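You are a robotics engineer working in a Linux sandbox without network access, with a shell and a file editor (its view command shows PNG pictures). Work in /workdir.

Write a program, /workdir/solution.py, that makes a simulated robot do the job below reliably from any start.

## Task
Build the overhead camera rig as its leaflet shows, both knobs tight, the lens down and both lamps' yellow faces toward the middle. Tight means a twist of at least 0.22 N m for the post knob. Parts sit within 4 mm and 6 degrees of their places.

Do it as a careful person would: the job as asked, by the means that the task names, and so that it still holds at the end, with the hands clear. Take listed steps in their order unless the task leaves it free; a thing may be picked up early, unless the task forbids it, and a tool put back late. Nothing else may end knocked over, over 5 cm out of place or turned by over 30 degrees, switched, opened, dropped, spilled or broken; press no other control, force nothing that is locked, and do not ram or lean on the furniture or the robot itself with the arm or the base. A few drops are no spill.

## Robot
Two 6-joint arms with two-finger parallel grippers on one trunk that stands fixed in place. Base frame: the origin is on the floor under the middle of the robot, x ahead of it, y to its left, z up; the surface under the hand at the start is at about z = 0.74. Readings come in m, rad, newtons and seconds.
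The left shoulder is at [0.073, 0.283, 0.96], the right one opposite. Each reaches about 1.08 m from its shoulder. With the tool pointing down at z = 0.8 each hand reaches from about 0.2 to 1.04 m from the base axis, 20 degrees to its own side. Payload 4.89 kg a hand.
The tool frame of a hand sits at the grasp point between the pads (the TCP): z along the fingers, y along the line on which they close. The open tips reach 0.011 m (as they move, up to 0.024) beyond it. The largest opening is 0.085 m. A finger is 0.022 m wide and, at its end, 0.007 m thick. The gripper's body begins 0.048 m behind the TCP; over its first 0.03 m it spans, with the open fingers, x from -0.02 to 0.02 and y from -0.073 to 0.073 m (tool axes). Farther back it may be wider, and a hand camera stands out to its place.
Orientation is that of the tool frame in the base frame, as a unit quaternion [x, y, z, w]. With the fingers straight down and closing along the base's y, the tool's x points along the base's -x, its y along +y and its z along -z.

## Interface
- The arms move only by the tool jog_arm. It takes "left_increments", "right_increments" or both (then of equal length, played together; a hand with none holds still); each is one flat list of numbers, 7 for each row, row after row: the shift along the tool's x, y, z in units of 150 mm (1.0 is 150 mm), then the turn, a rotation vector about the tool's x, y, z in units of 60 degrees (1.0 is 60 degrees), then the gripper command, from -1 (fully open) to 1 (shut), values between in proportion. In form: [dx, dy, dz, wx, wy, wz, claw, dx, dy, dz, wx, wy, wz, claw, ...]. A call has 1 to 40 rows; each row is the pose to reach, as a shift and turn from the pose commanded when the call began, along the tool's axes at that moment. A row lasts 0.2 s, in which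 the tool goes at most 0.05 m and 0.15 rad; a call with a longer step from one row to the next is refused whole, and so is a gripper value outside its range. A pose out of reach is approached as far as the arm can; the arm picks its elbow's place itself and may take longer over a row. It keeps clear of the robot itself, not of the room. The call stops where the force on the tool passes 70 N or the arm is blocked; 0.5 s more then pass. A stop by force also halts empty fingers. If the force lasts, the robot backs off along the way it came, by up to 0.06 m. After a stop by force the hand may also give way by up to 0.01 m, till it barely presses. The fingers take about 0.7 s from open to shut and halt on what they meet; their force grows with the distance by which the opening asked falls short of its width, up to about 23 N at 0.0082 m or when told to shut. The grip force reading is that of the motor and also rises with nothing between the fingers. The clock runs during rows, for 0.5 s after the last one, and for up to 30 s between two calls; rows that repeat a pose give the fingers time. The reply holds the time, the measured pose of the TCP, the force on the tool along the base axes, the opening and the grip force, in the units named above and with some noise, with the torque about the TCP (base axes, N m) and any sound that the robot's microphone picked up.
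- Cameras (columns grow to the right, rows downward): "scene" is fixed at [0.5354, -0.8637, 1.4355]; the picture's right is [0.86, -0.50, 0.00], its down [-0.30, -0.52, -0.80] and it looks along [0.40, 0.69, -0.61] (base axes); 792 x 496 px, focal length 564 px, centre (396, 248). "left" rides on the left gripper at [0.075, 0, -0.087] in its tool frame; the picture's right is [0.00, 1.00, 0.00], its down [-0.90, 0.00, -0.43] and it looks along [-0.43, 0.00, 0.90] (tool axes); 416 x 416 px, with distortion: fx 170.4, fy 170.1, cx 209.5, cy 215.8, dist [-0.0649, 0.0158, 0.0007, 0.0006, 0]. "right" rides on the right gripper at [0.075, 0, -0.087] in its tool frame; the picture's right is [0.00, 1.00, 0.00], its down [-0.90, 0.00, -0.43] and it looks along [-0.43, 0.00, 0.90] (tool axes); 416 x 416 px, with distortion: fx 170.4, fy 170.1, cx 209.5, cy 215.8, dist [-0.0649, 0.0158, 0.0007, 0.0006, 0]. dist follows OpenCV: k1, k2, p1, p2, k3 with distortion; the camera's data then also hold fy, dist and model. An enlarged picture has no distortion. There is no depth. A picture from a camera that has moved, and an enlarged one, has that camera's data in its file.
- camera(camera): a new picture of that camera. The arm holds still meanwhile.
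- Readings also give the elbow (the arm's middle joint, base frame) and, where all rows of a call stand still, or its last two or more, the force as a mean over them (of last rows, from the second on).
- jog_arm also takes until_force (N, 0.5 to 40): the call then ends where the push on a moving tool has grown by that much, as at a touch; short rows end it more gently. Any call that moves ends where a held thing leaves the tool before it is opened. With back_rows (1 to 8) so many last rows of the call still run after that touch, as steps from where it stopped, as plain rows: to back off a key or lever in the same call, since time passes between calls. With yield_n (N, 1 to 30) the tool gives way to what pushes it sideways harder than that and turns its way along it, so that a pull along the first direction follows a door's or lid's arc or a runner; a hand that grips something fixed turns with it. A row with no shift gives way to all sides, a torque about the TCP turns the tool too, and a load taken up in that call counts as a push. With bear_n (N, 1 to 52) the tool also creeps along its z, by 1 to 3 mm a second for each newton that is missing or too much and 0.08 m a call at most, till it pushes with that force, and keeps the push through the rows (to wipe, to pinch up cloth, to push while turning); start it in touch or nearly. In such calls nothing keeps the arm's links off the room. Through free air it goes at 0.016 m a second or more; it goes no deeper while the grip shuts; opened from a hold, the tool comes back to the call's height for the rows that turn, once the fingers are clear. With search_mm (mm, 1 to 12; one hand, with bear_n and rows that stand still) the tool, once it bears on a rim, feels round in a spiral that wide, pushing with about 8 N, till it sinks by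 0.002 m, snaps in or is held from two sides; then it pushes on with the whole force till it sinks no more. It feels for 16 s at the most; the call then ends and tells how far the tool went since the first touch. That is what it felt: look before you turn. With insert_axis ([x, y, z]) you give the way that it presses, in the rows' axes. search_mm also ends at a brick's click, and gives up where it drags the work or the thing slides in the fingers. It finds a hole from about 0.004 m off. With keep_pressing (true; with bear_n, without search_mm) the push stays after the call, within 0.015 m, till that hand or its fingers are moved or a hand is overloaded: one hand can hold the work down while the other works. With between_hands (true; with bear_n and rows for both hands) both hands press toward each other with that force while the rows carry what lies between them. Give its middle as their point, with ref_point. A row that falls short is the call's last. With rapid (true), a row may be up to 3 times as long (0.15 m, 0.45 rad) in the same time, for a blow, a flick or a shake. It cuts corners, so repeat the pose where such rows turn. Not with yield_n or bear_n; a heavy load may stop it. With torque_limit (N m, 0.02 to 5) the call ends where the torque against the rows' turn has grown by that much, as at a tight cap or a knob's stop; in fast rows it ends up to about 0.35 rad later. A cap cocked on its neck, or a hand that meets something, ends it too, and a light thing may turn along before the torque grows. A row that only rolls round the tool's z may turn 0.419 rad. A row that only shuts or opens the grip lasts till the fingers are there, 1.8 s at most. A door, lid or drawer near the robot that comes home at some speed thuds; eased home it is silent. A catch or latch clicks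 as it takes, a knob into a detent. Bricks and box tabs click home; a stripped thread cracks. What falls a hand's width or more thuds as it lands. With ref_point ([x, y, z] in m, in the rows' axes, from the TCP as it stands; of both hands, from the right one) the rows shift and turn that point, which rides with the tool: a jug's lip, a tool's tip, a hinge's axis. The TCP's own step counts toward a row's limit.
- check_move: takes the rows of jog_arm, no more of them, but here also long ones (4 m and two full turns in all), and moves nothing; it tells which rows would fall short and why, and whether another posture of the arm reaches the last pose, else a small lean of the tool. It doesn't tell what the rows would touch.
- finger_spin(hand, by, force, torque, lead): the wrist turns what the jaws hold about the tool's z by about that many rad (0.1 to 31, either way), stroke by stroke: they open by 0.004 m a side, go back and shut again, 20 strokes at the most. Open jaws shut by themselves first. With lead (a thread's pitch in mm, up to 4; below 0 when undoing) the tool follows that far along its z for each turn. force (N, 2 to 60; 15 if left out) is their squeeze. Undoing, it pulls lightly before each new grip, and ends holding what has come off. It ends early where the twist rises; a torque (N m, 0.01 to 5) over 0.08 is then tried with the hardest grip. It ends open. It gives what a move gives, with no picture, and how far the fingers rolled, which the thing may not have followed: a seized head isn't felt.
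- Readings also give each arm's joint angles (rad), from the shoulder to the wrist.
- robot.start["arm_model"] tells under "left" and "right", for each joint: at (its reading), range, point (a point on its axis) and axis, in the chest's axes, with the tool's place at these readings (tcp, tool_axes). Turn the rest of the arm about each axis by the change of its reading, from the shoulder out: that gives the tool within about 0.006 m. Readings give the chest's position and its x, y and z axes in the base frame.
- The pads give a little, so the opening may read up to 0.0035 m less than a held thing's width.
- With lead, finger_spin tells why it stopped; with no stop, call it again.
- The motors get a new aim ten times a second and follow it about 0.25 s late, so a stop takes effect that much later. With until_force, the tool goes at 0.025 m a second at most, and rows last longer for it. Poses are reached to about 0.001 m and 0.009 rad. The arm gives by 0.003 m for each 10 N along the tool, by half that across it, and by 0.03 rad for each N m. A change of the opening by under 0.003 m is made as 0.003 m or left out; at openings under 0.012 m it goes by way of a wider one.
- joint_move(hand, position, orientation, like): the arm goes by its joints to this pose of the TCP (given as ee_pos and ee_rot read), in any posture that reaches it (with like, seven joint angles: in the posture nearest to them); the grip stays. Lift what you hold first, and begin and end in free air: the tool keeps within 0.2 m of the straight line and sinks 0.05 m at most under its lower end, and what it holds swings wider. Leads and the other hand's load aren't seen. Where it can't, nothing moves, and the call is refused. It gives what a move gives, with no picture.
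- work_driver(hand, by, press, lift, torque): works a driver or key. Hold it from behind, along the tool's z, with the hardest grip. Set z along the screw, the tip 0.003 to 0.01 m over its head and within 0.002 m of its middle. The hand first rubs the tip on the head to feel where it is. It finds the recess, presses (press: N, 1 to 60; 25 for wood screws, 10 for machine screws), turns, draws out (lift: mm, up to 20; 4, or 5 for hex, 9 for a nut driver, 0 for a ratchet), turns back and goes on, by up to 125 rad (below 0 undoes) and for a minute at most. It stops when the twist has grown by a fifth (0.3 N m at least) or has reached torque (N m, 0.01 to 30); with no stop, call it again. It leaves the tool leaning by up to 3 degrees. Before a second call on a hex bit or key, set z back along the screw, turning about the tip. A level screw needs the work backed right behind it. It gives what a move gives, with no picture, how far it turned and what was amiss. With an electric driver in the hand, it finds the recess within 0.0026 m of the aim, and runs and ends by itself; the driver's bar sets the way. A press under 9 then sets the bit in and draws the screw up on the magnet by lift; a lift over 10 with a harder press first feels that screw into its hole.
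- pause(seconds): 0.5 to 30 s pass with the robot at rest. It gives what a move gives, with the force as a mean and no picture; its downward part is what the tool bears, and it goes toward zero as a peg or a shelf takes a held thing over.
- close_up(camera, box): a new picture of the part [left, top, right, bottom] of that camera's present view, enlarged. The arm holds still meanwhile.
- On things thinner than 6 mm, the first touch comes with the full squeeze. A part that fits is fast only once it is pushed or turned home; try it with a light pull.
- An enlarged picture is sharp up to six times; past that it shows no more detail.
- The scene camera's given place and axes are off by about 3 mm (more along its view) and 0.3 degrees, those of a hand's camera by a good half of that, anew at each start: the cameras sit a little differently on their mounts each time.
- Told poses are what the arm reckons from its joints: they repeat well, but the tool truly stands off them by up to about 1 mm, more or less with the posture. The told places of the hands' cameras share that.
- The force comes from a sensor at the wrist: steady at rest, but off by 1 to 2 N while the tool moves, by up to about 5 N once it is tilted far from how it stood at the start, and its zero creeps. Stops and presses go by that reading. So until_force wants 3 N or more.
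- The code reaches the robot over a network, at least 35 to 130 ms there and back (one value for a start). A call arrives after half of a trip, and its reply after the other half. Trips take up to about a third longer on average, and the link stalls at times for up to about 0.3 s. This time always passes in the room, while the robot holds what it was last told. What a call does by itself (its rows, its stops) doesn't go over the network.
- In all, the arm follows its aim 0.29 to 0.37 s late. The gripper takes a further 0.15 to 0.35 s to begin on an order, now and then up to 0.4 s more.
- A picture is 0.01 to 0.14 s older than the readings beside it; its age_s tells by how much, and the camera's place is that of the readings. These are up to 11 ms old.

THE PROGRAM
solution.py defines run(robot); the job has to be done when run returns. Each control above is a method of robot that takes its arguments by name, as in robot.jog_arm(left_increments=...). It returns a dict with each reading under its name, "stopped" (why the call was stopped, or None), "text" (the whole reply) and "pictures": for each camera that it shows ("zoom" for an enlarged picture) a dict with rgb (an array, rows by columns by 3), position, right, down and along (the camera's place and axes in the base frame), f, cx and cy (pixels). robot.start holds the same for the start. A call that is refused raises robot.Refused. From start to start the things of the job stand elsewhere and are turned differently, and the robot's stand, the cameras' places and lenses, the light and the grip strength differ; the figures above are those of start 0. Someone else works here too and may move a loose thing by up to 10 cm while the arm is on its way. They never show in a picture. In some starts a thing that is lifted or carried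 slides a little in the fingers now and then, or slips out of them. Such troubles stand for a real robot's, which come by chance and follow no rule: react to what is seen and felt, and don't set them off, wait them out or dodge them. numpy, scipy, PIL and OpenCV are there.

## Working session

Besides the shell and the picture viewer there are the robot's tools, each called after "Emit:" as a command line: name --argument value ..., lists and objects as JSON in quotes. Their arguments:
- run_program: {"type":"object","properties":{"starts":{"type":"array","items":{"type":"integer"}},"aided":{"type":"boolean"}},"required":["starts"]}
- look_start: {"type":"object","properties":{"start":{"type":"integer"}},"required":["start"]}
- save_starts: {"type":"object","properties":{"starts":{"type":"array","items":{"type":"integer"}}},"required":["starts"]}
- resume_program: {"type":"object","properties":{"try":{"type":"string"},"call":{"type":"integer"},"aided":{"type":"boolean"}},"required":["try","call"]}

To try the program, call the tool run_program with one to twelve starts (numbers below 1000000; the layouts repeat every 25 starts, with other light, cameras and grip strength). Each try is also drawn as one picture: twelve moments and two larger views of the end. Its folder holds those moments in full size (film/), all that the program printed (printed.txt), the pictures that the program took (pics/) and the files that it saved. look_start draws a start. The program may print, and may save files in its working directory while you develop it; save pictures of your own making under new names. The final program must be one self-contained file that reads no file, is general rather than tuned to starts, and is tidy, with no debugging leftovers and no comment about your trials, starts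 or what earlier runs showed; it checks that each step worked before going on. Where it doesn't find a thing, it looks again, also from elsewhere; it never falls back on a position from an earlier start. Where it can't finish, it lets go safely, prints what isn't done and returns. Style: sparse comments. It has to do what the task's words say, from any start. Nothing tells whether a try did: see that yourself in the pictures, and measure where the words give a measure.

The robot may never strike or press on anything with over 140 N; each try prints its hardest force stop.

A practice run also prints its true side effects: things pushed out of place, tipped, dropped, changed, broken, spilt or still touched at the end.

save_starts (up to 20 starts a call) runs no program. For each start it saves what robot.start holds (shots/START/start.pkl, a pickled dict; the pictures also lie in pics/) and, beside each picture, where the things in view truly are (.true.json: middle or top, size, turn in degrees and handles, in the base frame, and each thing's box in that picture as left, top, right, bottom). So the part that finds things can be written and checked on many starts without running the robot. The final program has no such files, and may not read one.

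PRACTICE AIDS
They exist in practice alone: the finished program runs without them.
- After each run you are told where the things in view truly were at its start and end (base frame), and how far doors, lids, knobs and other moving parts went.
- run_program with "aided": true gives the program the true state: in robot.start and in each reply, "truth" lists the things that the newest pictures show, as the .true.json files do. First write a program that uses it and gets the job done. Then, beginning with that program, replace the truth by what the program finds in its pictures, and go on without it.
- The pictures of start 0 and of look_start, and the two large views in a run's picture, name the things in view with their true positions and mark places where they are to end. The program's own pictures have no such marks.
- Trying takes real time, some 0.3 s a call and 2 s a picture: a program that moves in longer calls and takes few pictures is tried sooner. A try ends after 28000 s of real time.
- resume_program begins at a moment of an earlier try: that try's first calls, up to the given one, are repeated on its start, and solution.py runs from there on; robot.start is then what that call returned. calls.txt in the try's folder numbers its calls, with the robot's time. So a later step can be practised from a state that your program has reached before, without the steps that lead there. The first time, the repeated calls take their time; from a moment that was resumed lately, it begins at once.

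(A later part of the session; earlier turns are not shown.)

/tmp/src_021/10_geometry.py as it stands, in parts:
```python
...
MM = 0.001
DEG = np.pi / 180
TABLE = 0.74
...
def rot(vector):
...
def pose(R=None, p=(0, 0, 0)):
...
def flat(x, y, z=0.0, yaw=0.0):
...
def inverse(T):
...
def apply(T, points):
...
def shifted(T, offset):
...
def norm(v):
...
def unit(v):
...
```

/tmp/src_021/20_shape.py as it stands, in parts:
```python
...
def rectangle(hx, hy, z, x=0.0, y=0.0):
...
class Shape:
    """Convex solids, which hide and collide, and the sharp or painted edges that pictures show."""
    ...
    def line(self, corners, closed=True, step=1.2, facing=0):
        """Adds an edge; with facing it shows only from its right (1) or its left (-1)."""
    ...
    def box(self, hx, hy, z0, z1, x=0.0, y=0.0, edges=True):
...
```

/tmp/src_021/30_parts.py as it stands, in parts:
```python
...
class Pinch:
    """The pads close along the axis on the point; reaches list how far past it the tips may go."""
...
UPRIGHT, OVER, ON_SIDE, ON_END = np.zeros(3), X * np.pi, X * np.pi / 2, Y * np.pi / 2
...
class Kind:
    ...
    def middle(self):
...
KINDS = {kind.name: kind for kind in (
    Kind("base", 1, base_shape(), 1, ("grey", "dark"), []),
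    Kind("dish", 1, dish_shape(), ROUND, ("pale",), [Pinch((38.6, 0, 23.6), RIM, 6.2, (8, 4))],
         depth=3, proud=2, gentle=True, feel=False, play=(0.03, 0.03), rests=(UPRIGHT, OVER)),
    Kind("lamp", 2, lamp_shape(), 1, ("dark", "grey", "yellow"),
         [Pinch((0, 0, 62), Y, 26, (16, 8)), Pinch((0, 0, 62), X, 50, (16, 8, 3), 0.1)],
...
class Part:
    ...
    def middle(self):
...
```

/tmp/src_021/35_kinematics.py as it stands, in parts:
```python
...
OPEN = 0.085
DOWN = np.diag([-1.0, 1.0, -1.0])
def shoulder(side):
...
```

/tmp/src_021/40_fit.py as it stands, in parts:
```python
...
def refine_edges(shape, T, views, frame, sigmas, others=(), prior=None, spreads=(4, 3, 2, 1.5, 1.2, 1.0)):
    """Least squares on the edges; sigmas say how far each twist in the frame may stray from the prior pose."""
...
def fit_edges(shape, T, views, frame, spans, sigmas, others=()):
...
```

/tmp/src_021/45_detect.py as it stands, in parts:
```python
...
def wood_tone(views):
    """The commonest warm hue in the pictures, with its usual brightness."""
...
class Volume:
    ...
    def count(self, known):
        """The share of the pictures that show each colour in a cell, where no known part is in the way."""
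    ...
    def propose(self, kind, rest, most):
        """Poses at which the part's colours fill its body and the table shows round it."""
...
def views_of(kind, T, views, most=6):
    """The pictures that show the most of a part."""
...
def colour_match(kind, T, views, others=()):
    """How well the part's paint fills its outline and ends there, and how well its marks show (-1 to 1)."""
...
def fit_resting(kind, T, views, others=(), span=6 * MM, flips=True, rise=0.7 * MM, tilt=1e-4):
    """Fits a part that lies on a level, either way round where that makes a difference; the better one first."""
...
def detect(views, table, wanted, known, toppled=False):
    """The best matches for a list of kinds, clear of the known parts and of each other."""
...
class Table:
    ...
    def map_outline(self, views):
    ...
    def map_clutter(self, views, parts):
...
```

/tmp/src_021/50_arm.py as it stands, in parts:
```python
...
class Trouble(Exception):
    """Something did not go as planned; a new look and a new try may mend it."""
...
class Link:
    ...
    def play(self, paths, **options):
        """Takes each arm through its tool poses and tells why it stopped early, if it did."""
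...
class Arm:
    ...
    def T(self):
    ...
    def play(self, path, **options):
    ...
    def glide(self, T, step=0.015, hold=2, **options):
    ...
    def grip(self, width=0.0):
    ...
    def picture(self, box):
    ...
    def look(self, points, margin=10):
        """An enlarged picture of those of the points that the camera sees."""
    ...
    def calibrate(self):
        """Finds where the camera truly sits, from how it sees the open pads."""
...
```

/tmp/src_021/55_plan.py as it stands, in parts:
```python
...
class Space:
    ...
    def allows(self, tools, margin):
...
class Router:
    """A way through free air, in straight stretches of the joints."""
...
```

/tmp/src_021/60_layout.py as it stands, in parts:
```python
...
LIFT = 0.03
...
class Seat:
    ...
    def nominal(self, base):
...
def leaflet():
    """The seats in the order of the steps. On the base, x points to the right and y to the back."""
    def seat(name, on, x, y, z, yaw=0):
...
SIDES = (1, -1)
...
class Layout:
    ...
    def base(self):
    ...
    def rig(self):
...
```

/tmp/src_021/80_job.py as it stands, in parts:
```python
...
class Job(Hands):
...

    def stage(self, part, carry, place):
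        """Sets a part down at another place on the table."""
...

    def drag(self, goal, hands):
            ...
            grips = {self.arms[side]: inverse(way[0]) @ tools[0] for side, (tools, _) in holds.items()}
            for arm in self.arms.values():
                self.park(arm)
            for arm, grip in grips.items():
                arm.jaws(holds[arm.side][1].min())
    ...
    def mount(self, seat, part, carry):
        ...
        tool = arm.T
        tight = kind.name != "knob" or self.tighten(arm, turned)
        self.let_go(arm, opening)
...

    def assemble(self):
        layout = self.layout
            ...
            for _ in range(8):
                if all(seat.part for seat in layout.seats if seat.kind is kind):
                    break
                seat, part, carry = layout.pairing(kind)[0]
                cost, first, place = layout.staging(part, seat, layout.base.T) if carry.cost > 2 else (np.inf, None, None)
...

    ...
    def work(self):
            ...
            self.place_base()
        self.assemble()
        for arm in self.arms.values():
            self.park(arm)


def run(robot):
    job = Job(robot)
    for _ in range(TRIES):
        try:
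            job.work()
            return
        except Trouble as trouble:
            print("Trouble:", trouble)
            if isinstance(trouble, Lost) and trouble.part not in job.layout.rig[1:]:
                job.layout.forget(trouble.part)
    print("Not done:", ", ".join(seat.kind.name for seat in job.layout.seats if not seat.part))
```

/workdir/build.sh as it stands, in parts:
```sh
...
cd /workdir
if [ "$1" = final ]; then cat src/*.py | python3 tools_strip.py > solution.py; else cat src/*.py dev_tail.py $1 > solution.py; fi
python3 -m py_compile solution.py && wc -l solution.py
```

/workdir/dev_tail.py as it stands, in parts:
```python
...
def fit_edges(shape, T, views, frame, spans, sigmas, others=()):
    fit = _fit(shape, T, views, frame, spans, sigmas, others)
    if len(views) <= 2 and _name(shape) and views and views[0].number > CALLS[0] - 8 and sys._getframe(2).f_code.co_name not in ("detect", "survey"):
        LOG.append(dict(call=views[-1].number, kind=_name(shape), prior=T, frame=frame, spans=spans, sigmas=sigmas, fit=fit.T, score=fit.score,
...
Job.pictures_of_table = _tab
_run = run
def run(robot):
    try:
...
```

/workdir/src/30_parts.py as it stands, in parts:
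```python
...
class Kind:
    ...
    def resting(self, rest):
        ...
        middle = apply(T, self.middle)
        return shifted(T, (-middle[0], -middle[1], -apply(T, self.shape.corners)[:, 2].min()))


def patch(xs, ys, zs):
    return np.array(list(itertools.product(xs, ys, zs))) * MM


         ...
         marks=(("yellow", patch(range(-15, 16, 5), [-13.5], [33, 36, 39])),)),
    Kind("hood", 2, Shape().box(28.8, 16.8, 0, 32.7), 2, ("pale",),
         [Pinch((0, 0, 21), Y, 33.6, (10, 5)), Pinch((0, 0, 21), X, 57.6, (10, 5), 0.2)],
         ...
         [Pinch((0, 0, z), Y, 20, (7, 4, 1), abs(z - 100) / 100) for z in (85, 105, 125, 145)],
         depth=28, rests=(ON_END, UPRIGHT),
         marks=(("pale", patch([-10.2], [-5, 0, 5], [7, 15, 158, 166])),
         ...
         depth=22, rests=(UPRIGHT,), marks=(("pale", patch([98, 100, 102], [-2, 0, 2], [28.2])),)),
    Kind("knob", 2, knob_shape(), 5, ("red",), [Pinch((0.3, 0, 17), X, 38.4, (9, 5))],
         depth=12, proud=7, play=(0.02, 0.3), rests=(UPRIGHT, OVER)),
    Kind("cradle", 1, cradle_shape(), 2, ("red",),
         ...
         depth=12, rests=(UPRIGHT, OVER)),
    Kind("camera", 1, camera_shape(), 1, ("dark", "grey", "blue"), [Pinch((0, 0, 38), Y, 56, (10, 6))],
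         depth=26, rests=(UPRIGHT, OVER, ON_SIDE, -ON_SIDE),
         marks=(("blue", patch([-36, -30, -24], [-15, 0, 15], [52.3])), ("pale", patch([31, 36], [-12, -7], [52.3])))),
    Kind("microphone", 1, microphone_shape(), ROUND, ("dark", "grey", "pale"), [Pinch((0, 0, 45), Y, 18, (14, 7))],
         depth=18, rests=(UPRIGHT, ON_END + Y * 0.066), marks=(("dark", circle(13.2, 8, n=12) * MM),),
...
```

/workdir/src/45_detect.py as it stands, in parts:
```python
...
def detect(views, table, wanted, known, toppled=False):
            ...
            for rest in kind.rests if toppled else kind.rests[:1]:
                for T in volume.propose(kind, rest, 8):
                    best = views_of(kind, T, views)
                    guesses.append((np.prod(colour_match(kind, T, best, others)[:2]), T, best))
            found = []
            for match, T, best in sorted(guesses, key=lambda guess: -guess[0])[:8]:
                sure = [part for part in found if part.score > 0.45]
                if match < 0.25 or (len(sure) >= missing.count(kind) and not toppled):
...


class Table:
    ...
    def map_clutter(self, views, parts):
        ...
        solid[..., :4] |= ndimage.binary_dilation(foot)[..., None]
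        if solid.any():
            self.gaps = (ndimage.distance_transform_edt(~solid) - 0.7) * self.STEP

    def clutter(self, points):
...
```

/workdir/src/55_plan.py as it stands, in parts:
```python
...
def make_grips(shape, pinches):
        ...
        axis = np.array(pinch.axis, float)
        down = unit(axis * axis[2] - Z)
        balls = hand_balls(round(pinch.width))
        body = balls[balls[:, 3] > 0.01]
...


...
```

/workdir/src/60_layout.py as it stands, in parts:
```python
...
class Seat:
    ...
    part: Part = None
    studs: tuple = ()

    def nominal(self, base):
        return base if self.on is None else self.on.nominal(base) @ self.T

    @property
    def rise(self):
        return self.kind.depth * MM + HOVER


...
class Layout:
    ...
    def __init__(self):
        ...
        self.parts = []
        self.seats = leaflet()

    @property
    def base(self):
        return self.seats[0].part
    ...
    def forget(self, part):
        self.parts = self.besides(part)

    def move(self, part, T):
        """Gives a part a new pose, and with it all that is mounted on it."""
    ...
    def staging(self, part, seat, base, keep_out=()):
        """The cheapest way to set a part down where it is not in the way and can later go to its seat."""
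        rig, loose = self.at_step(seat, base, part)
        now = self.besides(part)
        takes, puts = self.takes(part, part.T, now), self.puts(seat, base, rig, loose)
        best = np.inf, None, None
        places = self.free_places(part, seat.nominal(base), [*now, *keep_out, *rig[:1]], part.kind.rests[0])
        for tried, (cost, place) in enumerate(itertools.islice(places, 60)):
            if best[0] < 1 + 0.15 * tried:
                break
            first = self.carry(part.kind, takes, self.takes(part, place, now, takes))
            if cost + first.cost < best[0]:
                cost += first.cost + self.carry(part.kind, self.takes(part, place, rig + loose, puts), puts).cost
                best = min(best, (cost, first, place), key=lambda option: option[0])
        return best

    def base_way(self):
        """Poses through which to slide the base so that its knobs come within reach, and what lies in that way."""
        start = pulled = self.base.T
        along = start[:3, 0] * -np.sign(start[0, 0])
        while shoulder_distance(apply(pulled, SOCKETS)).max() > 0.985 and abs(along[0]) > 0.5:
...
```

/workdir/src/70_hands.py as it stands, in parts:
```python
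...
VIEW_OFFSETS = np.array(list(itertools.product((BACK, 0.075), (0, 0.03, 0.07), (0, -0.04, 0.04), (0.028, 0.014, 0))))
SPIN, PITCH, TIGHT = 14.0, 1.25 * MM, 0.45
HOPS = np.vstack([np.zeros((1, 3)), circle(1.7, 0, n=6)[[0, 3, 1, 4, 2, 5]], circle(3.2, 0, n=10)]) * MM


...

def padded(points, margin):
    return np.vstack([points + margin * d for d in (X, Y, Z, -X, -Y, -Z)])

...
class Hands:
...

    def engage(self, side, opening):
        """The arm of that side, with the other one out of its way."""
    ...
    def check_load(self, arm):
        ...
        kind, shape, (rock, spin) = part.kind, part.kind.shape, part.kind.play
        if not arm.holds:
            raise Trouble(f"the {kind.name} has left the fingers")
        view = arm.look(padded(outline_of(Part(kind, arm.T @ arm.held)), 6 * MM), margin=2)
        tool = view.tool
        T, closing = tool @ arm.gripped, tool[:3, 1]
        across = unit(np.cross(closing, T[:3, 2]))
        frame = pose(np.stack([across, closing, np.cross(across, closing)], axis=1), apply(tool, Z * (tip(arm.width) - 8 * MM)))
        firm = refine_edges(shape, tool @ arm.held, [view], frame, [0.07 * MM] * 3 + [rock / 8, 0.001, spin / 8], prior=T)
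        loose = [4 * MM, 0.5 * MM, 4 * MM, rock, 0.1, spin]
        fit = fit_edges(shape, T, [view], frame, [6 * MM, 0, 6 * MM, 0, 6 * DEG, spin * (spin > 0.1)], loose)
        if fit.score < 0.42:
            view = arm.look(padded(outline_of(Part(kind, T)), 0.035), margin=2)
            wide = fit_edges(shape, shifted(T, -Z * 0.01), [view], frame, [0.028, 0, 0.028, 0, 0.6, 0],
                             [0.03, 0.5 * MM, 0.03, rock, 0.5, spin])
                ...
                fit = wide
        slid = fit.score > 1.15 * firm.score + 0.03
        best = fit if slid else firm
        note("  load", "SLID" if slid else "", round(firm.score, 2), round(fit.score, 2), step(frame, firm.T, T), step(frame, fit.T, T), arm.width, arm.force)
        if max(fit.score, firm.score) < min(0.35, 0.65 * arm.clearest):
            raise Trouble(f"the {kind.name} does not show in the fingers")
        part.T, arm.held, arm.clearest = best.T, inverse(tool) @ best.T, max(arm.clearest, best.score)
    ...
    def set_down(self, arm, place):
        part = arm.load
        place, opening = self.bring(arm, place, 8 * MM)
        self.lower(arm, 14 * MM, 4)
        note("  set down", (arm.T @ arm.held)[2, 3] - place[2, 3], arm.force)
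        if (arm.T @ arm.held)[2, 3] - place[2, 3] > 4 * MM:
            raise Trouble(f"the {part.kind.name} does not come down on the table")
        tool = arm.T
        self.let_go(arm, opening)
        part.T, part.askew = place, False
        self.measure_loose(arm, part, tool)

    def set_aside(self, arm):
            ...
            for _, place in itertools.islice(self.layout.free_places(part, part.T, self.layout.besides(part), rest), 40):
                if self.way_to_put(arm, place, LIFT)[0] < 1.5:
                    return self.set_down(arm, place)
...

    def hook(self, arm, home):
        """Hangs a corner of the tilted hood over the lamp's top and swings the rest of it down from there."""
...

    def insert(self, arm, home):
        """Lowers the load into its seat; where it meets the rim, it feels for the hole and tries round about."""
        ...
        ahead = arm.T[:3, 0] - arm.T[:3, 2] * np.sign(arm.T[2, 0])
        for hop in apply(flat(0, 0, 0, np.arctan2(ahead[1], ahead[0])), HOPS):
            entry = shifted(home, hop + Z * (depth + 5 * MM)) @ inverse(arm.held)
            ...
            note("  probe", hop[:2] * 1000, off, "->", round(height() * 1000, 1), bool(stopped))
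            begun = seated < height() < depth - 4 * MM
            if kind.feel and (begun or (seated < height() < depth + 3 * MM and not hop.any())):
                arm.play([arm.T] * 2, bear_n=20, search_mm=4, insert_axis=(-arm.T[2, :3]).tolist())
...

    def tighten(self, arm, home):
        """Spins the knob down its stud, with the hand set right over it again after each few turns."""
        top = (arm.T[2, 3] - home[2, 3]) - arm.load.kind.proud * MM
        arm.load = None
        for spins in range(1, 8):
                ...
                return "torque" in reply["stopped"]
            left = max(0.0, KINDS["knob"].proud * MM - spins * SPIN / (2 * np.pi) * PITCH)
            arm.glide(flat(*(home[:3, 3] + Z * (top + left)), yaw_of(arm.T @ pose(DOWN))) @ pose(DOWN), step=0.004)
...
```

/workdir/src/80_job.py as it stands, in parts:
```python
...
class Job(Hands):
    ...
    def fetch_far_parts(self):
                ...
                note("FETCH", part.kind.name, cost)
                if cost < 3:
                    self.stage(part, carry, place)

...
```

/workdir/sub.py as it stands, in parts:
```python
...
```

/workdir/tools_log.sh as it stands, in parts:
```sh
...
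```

```bash
cd /workdir; for s in 0 1 3 5 7 8 9 10 11; do ./tools_log.sh runs/021_start$s 'MOUNT|probe|search|spin|VERIFY knob' 330 | awk '/MOUNT/{on=($3=="knob"); next} on{print}' | sed -e 's/^\[[0-9]*\] *//; s/probe.*->/P/; s/search \[\([^ ]* [^ ]* [^ ]*\).*/S \1/; s/spin \[[^ ]* [^ ]* \([^ ]*\)\]/\1/; s/None//; s/14\.[0-9]*//' | tr '\n' '|' | sed 's/VERIFY knob\([^|]*\)|/V\1\n/g' | cut -c1-250; done
```

```text
P 7.2 True|36.7 13.998 |34.4 13.998 |STOP finger_spin the twist at the wrist rose to the torque asked for|31.9 10.228 the twist at the wrist rose to the torque asked for|V 0.59 [-0.7 0.3 0.2] 1.1
P 6.1 True|36.3 13.998 |33.4 13.998 |STOP finger_spin the twist at the wrist rose to the torque asked for|29.8 10.053 the twist at the wrist rose to the torque asked for|V 0.68 [-1 0.1 -0.7] 0.9
P 10.6 True|S 0 -1 5.8|36.2 13.998 |33.2 13.998 |STOP finger_spin the twist at the wrist rose to the torque asked for|31.5 10.001 the twist at the wrist rose to the torque asked for|V 0.75 [0.5 0 -0.7] 1.1
P 6.5 True|37.4 13.998 |35.3 13.998 |STOP finger_spin the twist at the wrist rose to the torque asked for|32.7 9.861 the twist at the wrist rose to the torque asked for|V 0.55 [-0.6 -0.1 0.6] 2.0
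P 7.4 True|37.4 13.998 |33.8 13.998 |STOP finger_spin the twist at the wrist rose to the torque asked for|32.2 10.14 the twist at the wrist rose to the torque asked for|V 0.61 [-0.1 0.3 0.1] 1.2
P 5.9 True|36 13.998 |31.5 13.998 |STOP finger_spin the twist at the wrist rose to the torque asked for|29.6 10.315 the twist at the wrist rose to the torque asked for|V 0.65 [-1.3 1.1 -0.8] 1.2
P 7.1 True|35.7 13.998 |33.2 13.998 |STOP finger_spin the twist at the wrist rose to the torque asked for|32.1 10.263 the twist at the wrist rose to the torque asked for|V 0.62 [0.3 0.4 -0.1] 1.5
P 6.0 True|36.7 13.998 |33.3 13.998 |STOP finger_spin the twist at the wrist rose to the torque asked for|32.3 10.001 the twist at the wrist rose to the torque asked for|V 0.64 [0.7 0.6 0.2] 1.8
P 8.2 True|39.2 13.998 |34.6 13.998 |STOP finger_spin the twist at the wrist rose to the torque asked for|33.1 10.123 the twist at the wrist rose to the torque asked for|V 0.53 [-1 -0.2 0.4] 1.3
P 5.9 True|41.2 13.998 |38.1 13.998 |STOP finger_spin the twist at the wrist rose to the torque asked for|36.2 9.966 the twist at the wrist rose to the torque asked for|V 0.68 [-0.2 -1.4 0.5] 1.4
P 7.0 True|37 13.998 |33.2 13.998 |STOP finger_spin the twist at the wrist rose to the torque asked for|31.5 10.036 the twist at the wrist rose to the torque asked for|V 0.62 [-1 -0.2 0.3] 1.5
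P 6.5 True|36.1 13.998 |32.4 13.998 |STOP finger_spin the twist at the wrist rose to the torque asked for|30.9 10.175 the twist at the wrist rose to the torque asked for|V 0.58 [-0.5 0.4 0.5] 1.4
P 7.4 True|37.1 13.998 |33.6 13.998 |STOP finger_spin the twist at the wrist rose to the torque asked for|31.6 10.315 the twist at the wrist rose to the torque asked for|V 0.61 [-1.3 0.4 0.2] 1.4
P 7.2 True|40 13.998 |39.2 13.998 |STOP finger_spin the twist at the wrist rose to the torque asked for|36 10.21 the twist at the wrist rose to the torque asked for|V 0.65 [0.2 0.1 0.1] 1.1
P 7.9 True|37.9 13.998 |33.5 13.998 |STOP finger_spin the twist at the wrist rose to the torque asked for|31.6 10.245 the twist at the wrist rose to the torque asked for|V 0.5 [-0.6 -0.1 0.3] 0.6
P 6.2 True|36 13.998 |34 13.998 |STOP finger_spin the twist at the wrist rose to the torque asked for|30.9 9.983 the twist at the wrist rose to the torque asked for|V 0.7 [-0.2 0.3 -0.3] 1.1
P 6.8 True|35 13.998 |32.9 13.998 |STOP finger_spin the twist at the wrist rose to the torque asked for|30.3 10.228 the twist at the wrist rose to the torque asked for|V 0.67 [0.1 0.3 0] 0.2
P 7.6 True|37 13.998 |35.4 13.998 |STOP finger_spin the twist at the wrist rose to the torque asked for|32.4 10.315 the twist at the wrist rose to the torque asked for|V 0.65 [0.7 0.2 0.9] 1.7
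```

```bash
cd /workdir; python3 - <<'E'
from sub import sub
# parts
sub('30','''    Kind("hood", 2, Shape().box(28.8, 16.8, 0, 32.7), 2, ("pale",),''','''    Kind("hood", 2, Shape().box(28.8, 16.8, 0, 32.7).line(rectangle(25.6, 13.6, 0)), 2, ("pale",),''')
sub('30','depth=28, rests=(ON_END, UPRIGHT),','depth=28, rests=(ON_END,),')
sub('30','''[Pinch((0.3, 0, 17), X, 38.4, (9, 5))],
         depth=12, proud=7, play=(0.02, 0.3), rests=(UPRIGHT, OVER)),''','''[Pinch((0.3, 0, 17), X, 38.4, (9, 5)), Pinch((0, 0, 17), Y, 38.4, (9, 5, 1, -3, -6), 0.3)],
         depth=12, proud=7, play=(0.02, 0.3), rests=(UPRIGHT, -Y * 62 * DEG, OVER)),''')
sub('30','''("dark", "grey", "blue"), [Pinch((0, 0, 38), Y, 56, (10, 6))],
         depth=26, rests=(UPRIGHT, OVER, ON_SIDE, -ON_SIDE),''','''("dark", "grey", "blue"),
         [Pinch((0, 0, 38), Y, 56, (10, 6, 0)), Pinch((0, 0, 26), Z, 52, (8, 3), 0.5)],
         depth=26, rests=(UPRIGHT, Y * 38 * DEG, -Y * 38 * DEG, ON_END, -ON_END, OVER, ON_SIDE, -ON_SIDE),''')
sub('30','Y, 18, (14, 7))','Y, 18, (14, 7, 4, 1))')
sub('30','''        return shifted(T, (-middle[0], -middle[1], -apply(T, self.shape.corners)[:, 2].min()))
''','''        return shifted(T, (-middle[0], -middle[1], -apply(T, self.shape.corners)[:, 2].min()))

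    def rest_of(self, T):
        """The number of the rest that a pose is most like."""
        return np.argmax([((T @ self.symmetries)[:, 2, :3] @ rot(rest)[2]).max() for rest in self.rests])
''')
sub('55','''        down = unit(axis * axis[2] - Z)
''','''        down = unit(axis * axis[2] - Z) if abs(axis[2]) < 0.9 else X
''')
# staging through rests
sub('60','''        best = np.inf, None, None
        places = self.free_places(part, seat.nominal(base), [*now, *keep_out, *rig[:1]], part.kind.rests[0])
        for tried, (cost, place) in enumerate(itertools.islice(places, 60)):
            if best[0] < 1 + 0.15 * tried:
                break
            first = self.carry(part.kind, takes, self.takes(part, place, now, takes))
            if cost + first.cost < best[0]:
                cost += first.cost + self.carry(part.kind, self.takes(part, place, rig + loose, puts), puts).cost
                best = min(best, (cost, first, place), key=lambda option: option[0])
        return best
''','''        best = np.inf, None, None
        for rest in kind.rests[:max(1, kind.rest_of(part.T))]:
            places = self.free_places(part, seat.nominal(base), [*now, *keep_out, *rig[:1]], rest)
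            for tried, (cost, place) in enumerate(itertools.islice(places, 60)):
                if best[0] < 1 + 0.15 * tried:
                    break
                first = self.carry(kind, takes, self.takes(part, place, now, takes))
                if cost + first.cost < best[0]:
                    later = self.carry(kind, self.takes(part, place, rig + loose, puts), puts).cost
                    cost += first.cost + (later if rest is kind.rests[0] else min(later, 4))
                    best = min(best, (cost, first, place), key=lambda option: option[0])
            if best[0] < 5:
                break
        return best
''')
sub('60','''        now = self.besides(part)
        takes,''','''        kind, now = part.kind, self.besides(part)
        takes,''')
sub('60','''The cheapest way to set a part down where it is not in the way and can later go to its seat."""''','''The cheapest way to set a part down out of the way, lying so that it can later go to its seat."""''')
sub('60','''        self.seats = leaflet()

''','''        self.seats = leaflet()
        self.traces = {}

''')
sub('60','''        self.parts = self.besides(part)
''','''        self.parts = self.besides(part)
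        self.traces[part.kind] = part.middle
''')
# load check
sub('70','''        across = unit(np.cross(closing, T[:3, 2]))
''','''        across = unit(np.cross(closing, Z))
''')
sub('70','''        firm = refine_edges(shape, tool @ arm.held, [view], frame, [0.07 * MM] * 3 + [rock / 8, 0.001, spin / 8], prior=T)
        loose = [4 * MM, 0.5 * MM, 4 * MM, rock, 0.1, spin]
        fit = fit_edges(shape, T, [view], frame, [6 * MM, 0, 6 * MM, 0, 6 * DEG, spin * (spin > 0.1)], loose)
        if fit.score < 0.42:
''','''        firm = refine_edges(shape, tool @ arm.held, [view], frame, [0.07 * MM] * 3 + [rock / 8, 0.001, spin / 8], prior=T)
        spans, loose = [6 * MM, 0, 6 * MM, 0, 6 * DEG, spin * (spin > 0.1)], [4 * MM, 0.5 * MM, 4 * MM, rock, 0.1, spin]
        sunk = fit_edges(shape, T, [view], frame, [0, *spans[1:]], [0.3 * MM, 0.3 * MM, MM, rock, 0.012, spin])
        fit = fit_edges(shape, T, [view], frame, spans, loose)
        if fit.score < 0.42:
''')
sub('70','''        slid = fit.score > 1.15 * firm.score + 0.03
        best = fit if slid else firm
        note("  load", "SLID" if slid else "", round(firm.score, 2), round(fit.score, 2), step(frame, firm.T, T), step(frame, fit.T, T), arm.width, arm.force)
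        if max(fit.score, firm.score) < min(0.35, 0.65 * arm.clearest):
''','''        best = max((firm, 1.0), (sunk, 0.84), (fit, 0.75), key=lambda option: option[0].score * option[1])[0]
        slid = best is not firm
        note("  load", "" if not slid else "SUNK" if best is sunk else "SLID", [round(f.score, 2) for f in (firm, sunk, fit)], step(frame, best.T, T), arm.width)
        if max(fit.score, firm.score) < min(0.35, 0.65 * arm.clearest):
''')
# set down
sub('70','''        place, opening = self.bring(arm, place, 8 * MM)
        self.lower(arm, 14 * MM, 4)
        note("  set down", (arm.T @ arm.held)[2, 3] - place[2, 3], arm.force)
        if (arm.T @ arm.held)[2, 3] - place[2, 3] > 4 * MM:
            raise Trouble(f"the {part.kind.name} does not come down on the table")
        tool = arm.T
        self.let_go(arm, opening)
        part.T, part.askew = place, False
''','''        over, opening = self.bring(arm, shifted(place, Z * SAG), 5 * MM)
        self.lower(arm, 16 * MM, 4)
        note("  set down", (arm.T @ arm.held)[2, 3] - place[2, 3], arm.force)
        tool = arm.T
        self.let_go(arm, opening)
        part.T, part.askew = shifted(over, -Z * SAG), False
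''')
sub('70','if self.way_to_put(arm, place, LIFT)[0] < 1.5:','if self.way_to_put(arm, shifted(place, Z * SAG), LIFT)[0] < 1.5:')
sub('70','SPIN, PITCH, TIGHT = 14.0, 1.25 * MM, 0.45\n','SPIN, PITCH, TIGHT = 14.0, 1.25 * MM, 0.45\nSAG = 4 * MM\n')
s=open('src/70_hands.py').read()
a=s.index('    def hook('); b=s.index('    def insert(')
s=s[:a]+'''    def hook(self, arm, touch, choice):
        """Hangs a corner of the tilted hood over the lamp's top and swings the rest of it down from there."""
        corners = rectangle(25, 13, 0) * MM
        corner = corners[np.argsort(norm(apply(touch, corners) - shoulder(arm.side)))[choice % 4]]
        out = np.sign(corner)

        def tool(tilt, aside, height):
            swing = pose(rot(np.cross(Z, out * [6.5, 12, 0]) * DEG * tilt), corner + (out * aside + Z * height) * MM)
            return touch @ swing @ pose(None, -corner) @ inverse(arm.held)
        stops = [shifted(arm.T, Z * 5 * MM), tool(1, 3.3, 5), tool(1, 3.3, -3.3), tool(1, -3, -3.3), tool(0, -3, -4), tool(0, 0, -8)]
        arm.glide(stops[0], step=0.005)
        if arm.play([T for A, B in zip(stops, stops[1:]) for T in [*line(A, B, 0.003), B, B]], until_force=10):
            arm.glide(shifted(arm.T, Z * 0.01), step=0.005)

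'''+s[b:]
open('src/70_hands.py','w').write(s)
sub('70','''        for hop in apply(flat(0, 0, 0, np.arctan2(ahead[1], ahead[0])), HOPS):''','''        for tried, hop in enumerate(apply(flat(0, 0, 0, np.arctan2(ahead[1], ahead[0])), HOPS)):''')
sub('70','''            begun = seated < height() < depth - 4 * MM
''','''            if kind.name == "hood" and abs(height() - depth) < 4 * MM:
                self.hook(arm, shifted(home, hop / 2 + Z * (height() + 0.5 * MM)), tried)
                note("  hook", round(height() * 1000, 1))
            begun = seated < height() < depth - 4 * MM
''')
sub('80','''                if cost < 3:
''','''                if carry:
''')
E
grep -n "hop" src/70_hands.py | head
```

```text
275:        for tried, hop in enumerate(apply(flat(0, 0, 0, np.arctan2(ahead[1], ahead[0])), HOPS)):
276:            entry = shifted(home, hop + Z * (depth + 5 * MM)) @ inverse(arm.held)
281:            note("  probe", hop[:2] * 1000, off, "->", round(height() * 1000, 1), bool(stopped))
283:                self.hook(arm, shifted(home, hop / 2 + Z * (height() + 0.5 * MM)), tried)
286:            if kind.feel and (begun or (seated < height() < depth + 3 * MM and not hop.any())):
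```

```bash
cd /workdir; python3 - <<'E'
from sub import sub
sub('70','''            arm.glide(shifted(arm.T, Z * 0.01), step=0.005)

''','''            arm.glide(shifted(arm.T, Z * 0.012), step=0.005)
            arm.glide(stops[0], step=0.005)

''')
sub('70','''        if not arm.holds:
            raise Trouble(f"the {kind.name} has left the fingers")
        view = arm.look(padded(outline_of(Part(kind, arm.T @ arm.held)), 6 * MM), margin=2)
''','''        part.T = arm.T @ arm.held
        if not arm.holds:
            raise Trouble(f"the {kind.name} has left the fingers")
        view = arm.look(padded(outline_of(part), 6 * MM), margin=2)
''')
sub('70','''def padded(points, margin):''','''def sits_right(kind, T, home):
    shift = apply(T, kind.middle) - apply(home, kind.middle)
    return norm(shift[:2]) < 3 * MM and abs(shift[2]) < 4 * MM and apart(kind, T, home)[1] < 5 * DEG


def padded(points, margin):''')
sub('45','''        if solid.any():
            self.gaps = (ndimage.distance_transform_edt(~solid) - 0.7) * self.STEP
''','''        self.gaps = (ndimage.distance_transform_edt(~solid) - 0.7) * self.STEP if solid.any() else np.ones(solid.shape)
''')
sub('45','''                for T in volume.propose(kind, rest, 8):
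                    best = views_of(kind, T, views)
                    guesses.append((np.prod(colour_match(kind, T, best, others)[:2]), T, best))
            found = []
            for match, T, best in sorted(guesses, key=lambda guess: -guess[0])[:8]:
''','''                poses = [(T, views_of(kind, T, views)) for T in volume.propose(kind, rest, 8)]
                matches = [(np.prod(colour_match(kind, T, best, others)[:2]), T, best) for T, best in poses]
                guesses += sorted(matches, key=lambda guess: -guess[0])[:8 if rest is kind.rests[0] else 3]
            found = []
            for match, T, best in sorted(guesses, key=lambda guess: -guess[0]):
''')
sub('60','''    studs: tuple = ()

''','''    studs: tuple = ()
    tight: bool = False

    @property
    def done(self):
        return self.part is not None and (self.tight or self.kind.name != "knob")

''')
s=open('src/80_job.py').read()
a=s.index('TILES = '); b=s.index('    def stage(')
s=s[:a]+'''SURVEY_CHANGES = ((0, 0, 0), (-0.03, 0.05, 20), (0.0, -0.05, -20))
TILES = ((4, 10, 212, 218), (204, 10, 412, 218), (4, 130, 212, 338), (204, 130, 412, 338))
TRIES = 6


class Job(Hands):
    def __init__(self, robot):
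        super().__init__(robot)
        self.surveys = 0

    def pictures_of_table(self, side):
        arm, views = self.engage(side, OPEN), []
        dx, dy, turn = SURVEY_CHANGES[self.surveys % len(SURVEY_CHANGES)]
        R = rot(turn * DEG * Z) @ rot(-15 * DEG * Y) @ DOWN
        for x, y in SURVEY_SPOTS[side]:
            self.go(arm, pose(R, np.array([x + dx, y + dy, 1.15]) - R @ arm.mount[:3, 3]))
            if arm.mount is arm.told_mount:
                arm.calibrate()
            views += [arm.picture(box) for box in TILES]
        if arm.wood is None:
            arm.wood = wood_tone(views)
        for view in views:
            view.wood = arm.wood
        return views

    def pictures_round(self, spot):
        spot = np.r_[spot[:2], TABLE + 0.02]
        arm, views = self.engage(min(SIDES, key=lambda side: norm(spot - shoulder(side))), OPEN), []
        for lean in ((0, -40), (30, -15), (0, 15), (-30, -15)):
            R = rot(np.r_[lean, 0] * DEG) @ DOWN
            tools = np.array([pose(R, spot - R @ (arm.mount[:3, 3] + Z * away)) for away in (0.26, 0.32, 0.38)])
            for T in tools[self.space(arm).allows(tools, 0.025)][:1]:
                self.go(arm, T)
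                views.append(arm.look(padded(spot[None], 0.1)))
        return views

    def review(self, views):
        """Follows the base if it has shifted, and forgets the loose parts that have gone from their places."""
        layout = self.layout
        if len(layout.rig) == 1:
            layout.seats[0].part = None
        for part in layout.loose + layout.rig[:1]:
            seen = fit_resting(part.kind, part.T, views_of(part.kind, part.T, views), self.bodies_besides(part), flips=False)[0]
            if part is layout.base:
                note("base seen", round(seen.score, 2), step(part.T, seen.T, part.T))
                if seen.score > 0.3 and apart(part.kind, seen.T, part.T)[0] > 2.5 * MM:
                    layout.move(part, seen.T)
            elif seen.score < 0.3 and not part.askew:
                note("gone", part.kind.name, round(seen.score, 2))
                layout.forget(part)

    def look_at_seats(self, views):
        """Finds missing parts that stand on their seats."""
        layout = self.layout
        for seat in layout.seats[1:]:
            if seat.kind in layout.missing and not seat.part and seat.on.part:
                home = seat.on.part.T @ seat.T
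                fit = fit_edges(seat.kind.shape, home, views_of(seat.kind, home, views), home, [5 * MM] * 3 + [0] * 3,
                                [3 * MM, 3 * MM, 6 * MM, 0.03, 0.03, 0.1], self.bodies_besides())
                fill = colour_match(seat.kind, fit.T, views_of(seat.kind, home, views), self.bodies_besides())[0]
                note("at seat", seat.kind.name, round(fit.score, 2), fit.count, round(fill, 2))
                if fit.score > 0.45 and fill > 0.8:
                    layout.parts.append(Part(seat.kind, fit.T, askew=not sits_right(seat.kind, fit.T, home)))
                    seat.part = None if layout.parts[-1].askew else layout.parts[-1]

    def survey(self):
        layout = self.layout
        views = [view for side in SIDES for view in self.pictures_of_table(side)]
        self.surveys += 1
        again = self.surveys > 1
        if not again:
            layout.table.map_outline(views)
        self.review(views)
        if layout.missing:
            found = detect(views, layout.table, layout.missing, layout.parts, again)
            if again:
                note("rough", [(part.kind.name, round(part.score, 2), part.middle * 1000, part.T[2, :3]) for part in found])
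                sure = [part.kind for part in found if part.score > 0.4]
                spots = [spot for kind, spot in layout.traces.items() if layout.missing.count(kind) > sure.count(kind)]
                for spot in spots + [part.middle for part in found]:
                    views += self.pictures_round(spot)
                found = detect(views, layout.table, layout.missing, layout.parts, again)
            layout.parts += found
            note("found", [(part.kind.name, round(part.score, 2), part.middle * 1000, part.T[2, :3]) for part in found] if again else len(found))
            self.look_at_seats(views)
        layout.table.map_clutter(views, layout.parts)
        if layout.missing:
            raise Trouble("not found: " + ", ".join(kind.name for kind in layout.missing))

'''+s[b:]
a=s.index('        tool = arm.T\n        tight ='); b=s.index('    def assemble(')
s=s[:a]+'''        tool = arm.T
        seat.tight = kind.name == "knob" and self.tighten(arm, turned)
        self.let_go(arm, opening)
        part.T, part.askew = home, False
        fit = self.measure_fixed(arm, part, [tool], part.middle, 0.2)
        note("  VERIFY", kind.name, round(fit.score, 2), (apply(fit.T, kind.middle) - part.middle) * 1000, round(apart(kind, fit.T, home)[1] / DEG, 1))
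        if fit.score < 0.22:
            raise Lost(part)
        part.T, part.askew = fit.T, not sits_right(kind, fit.T, home)
        if part.askew:
            raise Trouble(f"the {kind.name} does not sit right")
        seat.part = part

    def retighten(self, seat):
        """Turns a knob that is on its stud already."""
        layout, knob = self.layout, seat.part
        puts = layout.puts(seat, layout.base.T, [part for part in layout.rig if part is not knob], layout.loose)
        side = min(SIDES, key=lambda side: puts[side].costs.min())
        best = puts[side].costs.argmin()
        arm, tool = self.engage(side, puts[side].openings[best]), puts[side].tools[best]
        knob.T = self.measure_fixed(arm, knob, [tool], knob.middle, 0.2).T
        self.close_in(arm, knob, shifted(tool, knob.T[:3, 3] - seat.nominal(layout.base.T)[:3, 3]))
        seat.tight = self.tighten(arm, knob.T, 0.0)
        self.let_go(arm, puts[side].openings[best])

'''+s[b:]
s=s.replace('self.tighten(arm, turned)','self.tighten(arm, turned, kind.proud * MM)')
s=s.replace('''                if all(seat.part for seat in layout.seats if seat.kind is kind):
                    break
''','''                undone = [seat for seat in layout.seats if seat.kind is kind and not seat.done]
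                if not undone:
                    break
                if undone[0].part:
                    self.retighten(undone[0])
                    continue
''')
a=s.index('def run(robot)')
s=s[:a]+'''def run(robot):
    job, failures = Job(robot), []
    while failures.count(len(job.layout.rig)) < TRIES:
        try:
            job.work()
            break
        except Exception as trouble:
            print("Trouble:", trouble)
            if not isinstance(trouble, Trouble): note(traceback.format_exc()[-900:])
            failures.append(len(job.layout.rig))
            if isinstance(trouble, Lost) and trouble.part not in job.layout.rig[1:]:
                job.layout.forget(trouble.part)
    for last in (job.free_hands, job.withdraw):
        try:
            last()
        except Trouble as trouble:
            print("Trouble:", trouble)
    undone = [seat.kind.name for seat in job.layout.seats if not seat.done]
    print("Not done: " + ", ".join(undone) if undone else "The rig is built.")
'''
s=s.replace('''        self.assemble()
        for arm in self.arms.values():
            self.park(arm)
''','''        self.assemble()
''')
s=s.replace('''            for arm in self.arms.values():
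                self.park(arm)
            for arm, grip''','''            self.withdraw()
            for arm, grip''')
open('src/80_job.py','w').write(s)
sub('70','''    def engage(self, side, opening):''','''    def withdraw(self):
        for arm in self.arms.values():
            self.park(arm)

    def engage(self, side, opening):''')
sub('70','''    def tighten(self, arm, home):''','''    def tighten(self, arm, home, proud):''')
sub('70','''        top = (arm.T[2, 3] - home[2, 3]) - arm.load.kind.proud * MM
''','''        top = arm.T[2, 3] - home[2, 3] - proud
''')
sub('70','max(0.0, KINDS["knob"].proud * MM - spins','max(0.0, proud - spins')
s=open('dev_tail.py').read()
s=s.replace('''_run = run
''','''_round = Job.pictures_round
def _rnd(self, *a):
    views = _round(self, *a)
    SURVEYS[-1] += [_pack(v) for v in views]
    return views
Job.pictures_round = _rnd
_run = run
''').replace('not in ("detect", "survey")','not in ("detect", "survey", "review")')
open('dev_tail.py','w').write(s)
E
cat > exp/drop.py <<'E'

# dev: lets go of each part once, early in its carry
DROPPED = set()
_bring = Job.bring
_chance = np.random.default_rng(int(time.time()) % 100000)
def _br(self, arm, T, height, support=None):
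    part = arm.load
    if support is not None and part.kind.name not in DROPPED and part.kind.name in DROP_KINDS:
        DROPPED.add(part.kind.name)
        cost, U, opening = self.way_to_put(arm, T, height, support)
        rows = Router(self.space(arm), arm.T, shifted(U, Z * (height + 0.02)) @ inverse(arm.held)).rows()
        n = int(_chance.integers(2, 6))
        arm.play(rows[:n])
        U = arm.T @ arm.held
        note("DROP", part.kind.name, n, "low", round((outline_of(Part(part.kind, U))[:, 2].min() - TABLE) * 1000), U[:3, 3] * 1000)
        arm.claw = float(np.clip(1 - 2 * (arm.width + 0.012) / OPEN, -1, 1))
        arm.play([arm.T] * 3 + [shifted(arm.T, Z * 0.01)] + [shifted(arm.T, Z * 0.03)] * 3)
        arm.grip()
        self.check_load(arm)
    return _bring(self, arm, T, height, support)
Job.bring = _br
DROP_KINDS = set(KINDS)
E
./build.sh exp/drop.py; sed -n '/def free_hands/,$p' src/80_job.py
```

```text
2307 solution.py
    def free_hands(self):
        for arm in self.arms.values():
            if arm.load and arm.holds:
                try:
                    self.set_aside(arm)
                except Trouble as trouble:
                    note("aside failed", trouble)
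                    if arm.load and arm.holds:
                        self.drop_off(arm)
            if arm.load:
                self.layout.forget(arm.load)
                arm.load = None
            if arm.shut:
                arm.jaws(min(OPEN, arm.width + SLACKS[1]))
                arm.glide(backed(arm.T), step=0.005, until_force=10)

    def work(self):
        self.free_hands()
        self.survey()
        if len(self.layout.rig) < 2:
            self.place_base()
        self.assemble()


def run(robot):
    job, failures = Job(robot), []
    while failures.count(len(job.layout.rig)) < TRIES:
        try:
            job.work()
            break
        except Exception as trouble:
            print("Trouble:", trouble)
            if not isinstance(trouble, Trouble): note(traceback.format_exc()[-900:])
            failures.append(len(job.layout.rig))
            if isinstance(trouble, Lost) and trouble.part not in job.layout.rig[1:]:
                job.layout.forget(trouble.part)
    for last in (job.free_hands, job.withdraw):
        try:
            last()
        except Trouble as trouble:
            print("Trouble:", trouble)
    undone = [seat.kind.name for seat in job.layout.seats if not seat.done]
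    print("Not done: " + ", ".join(undone) if undone else "The rig is built.")
```

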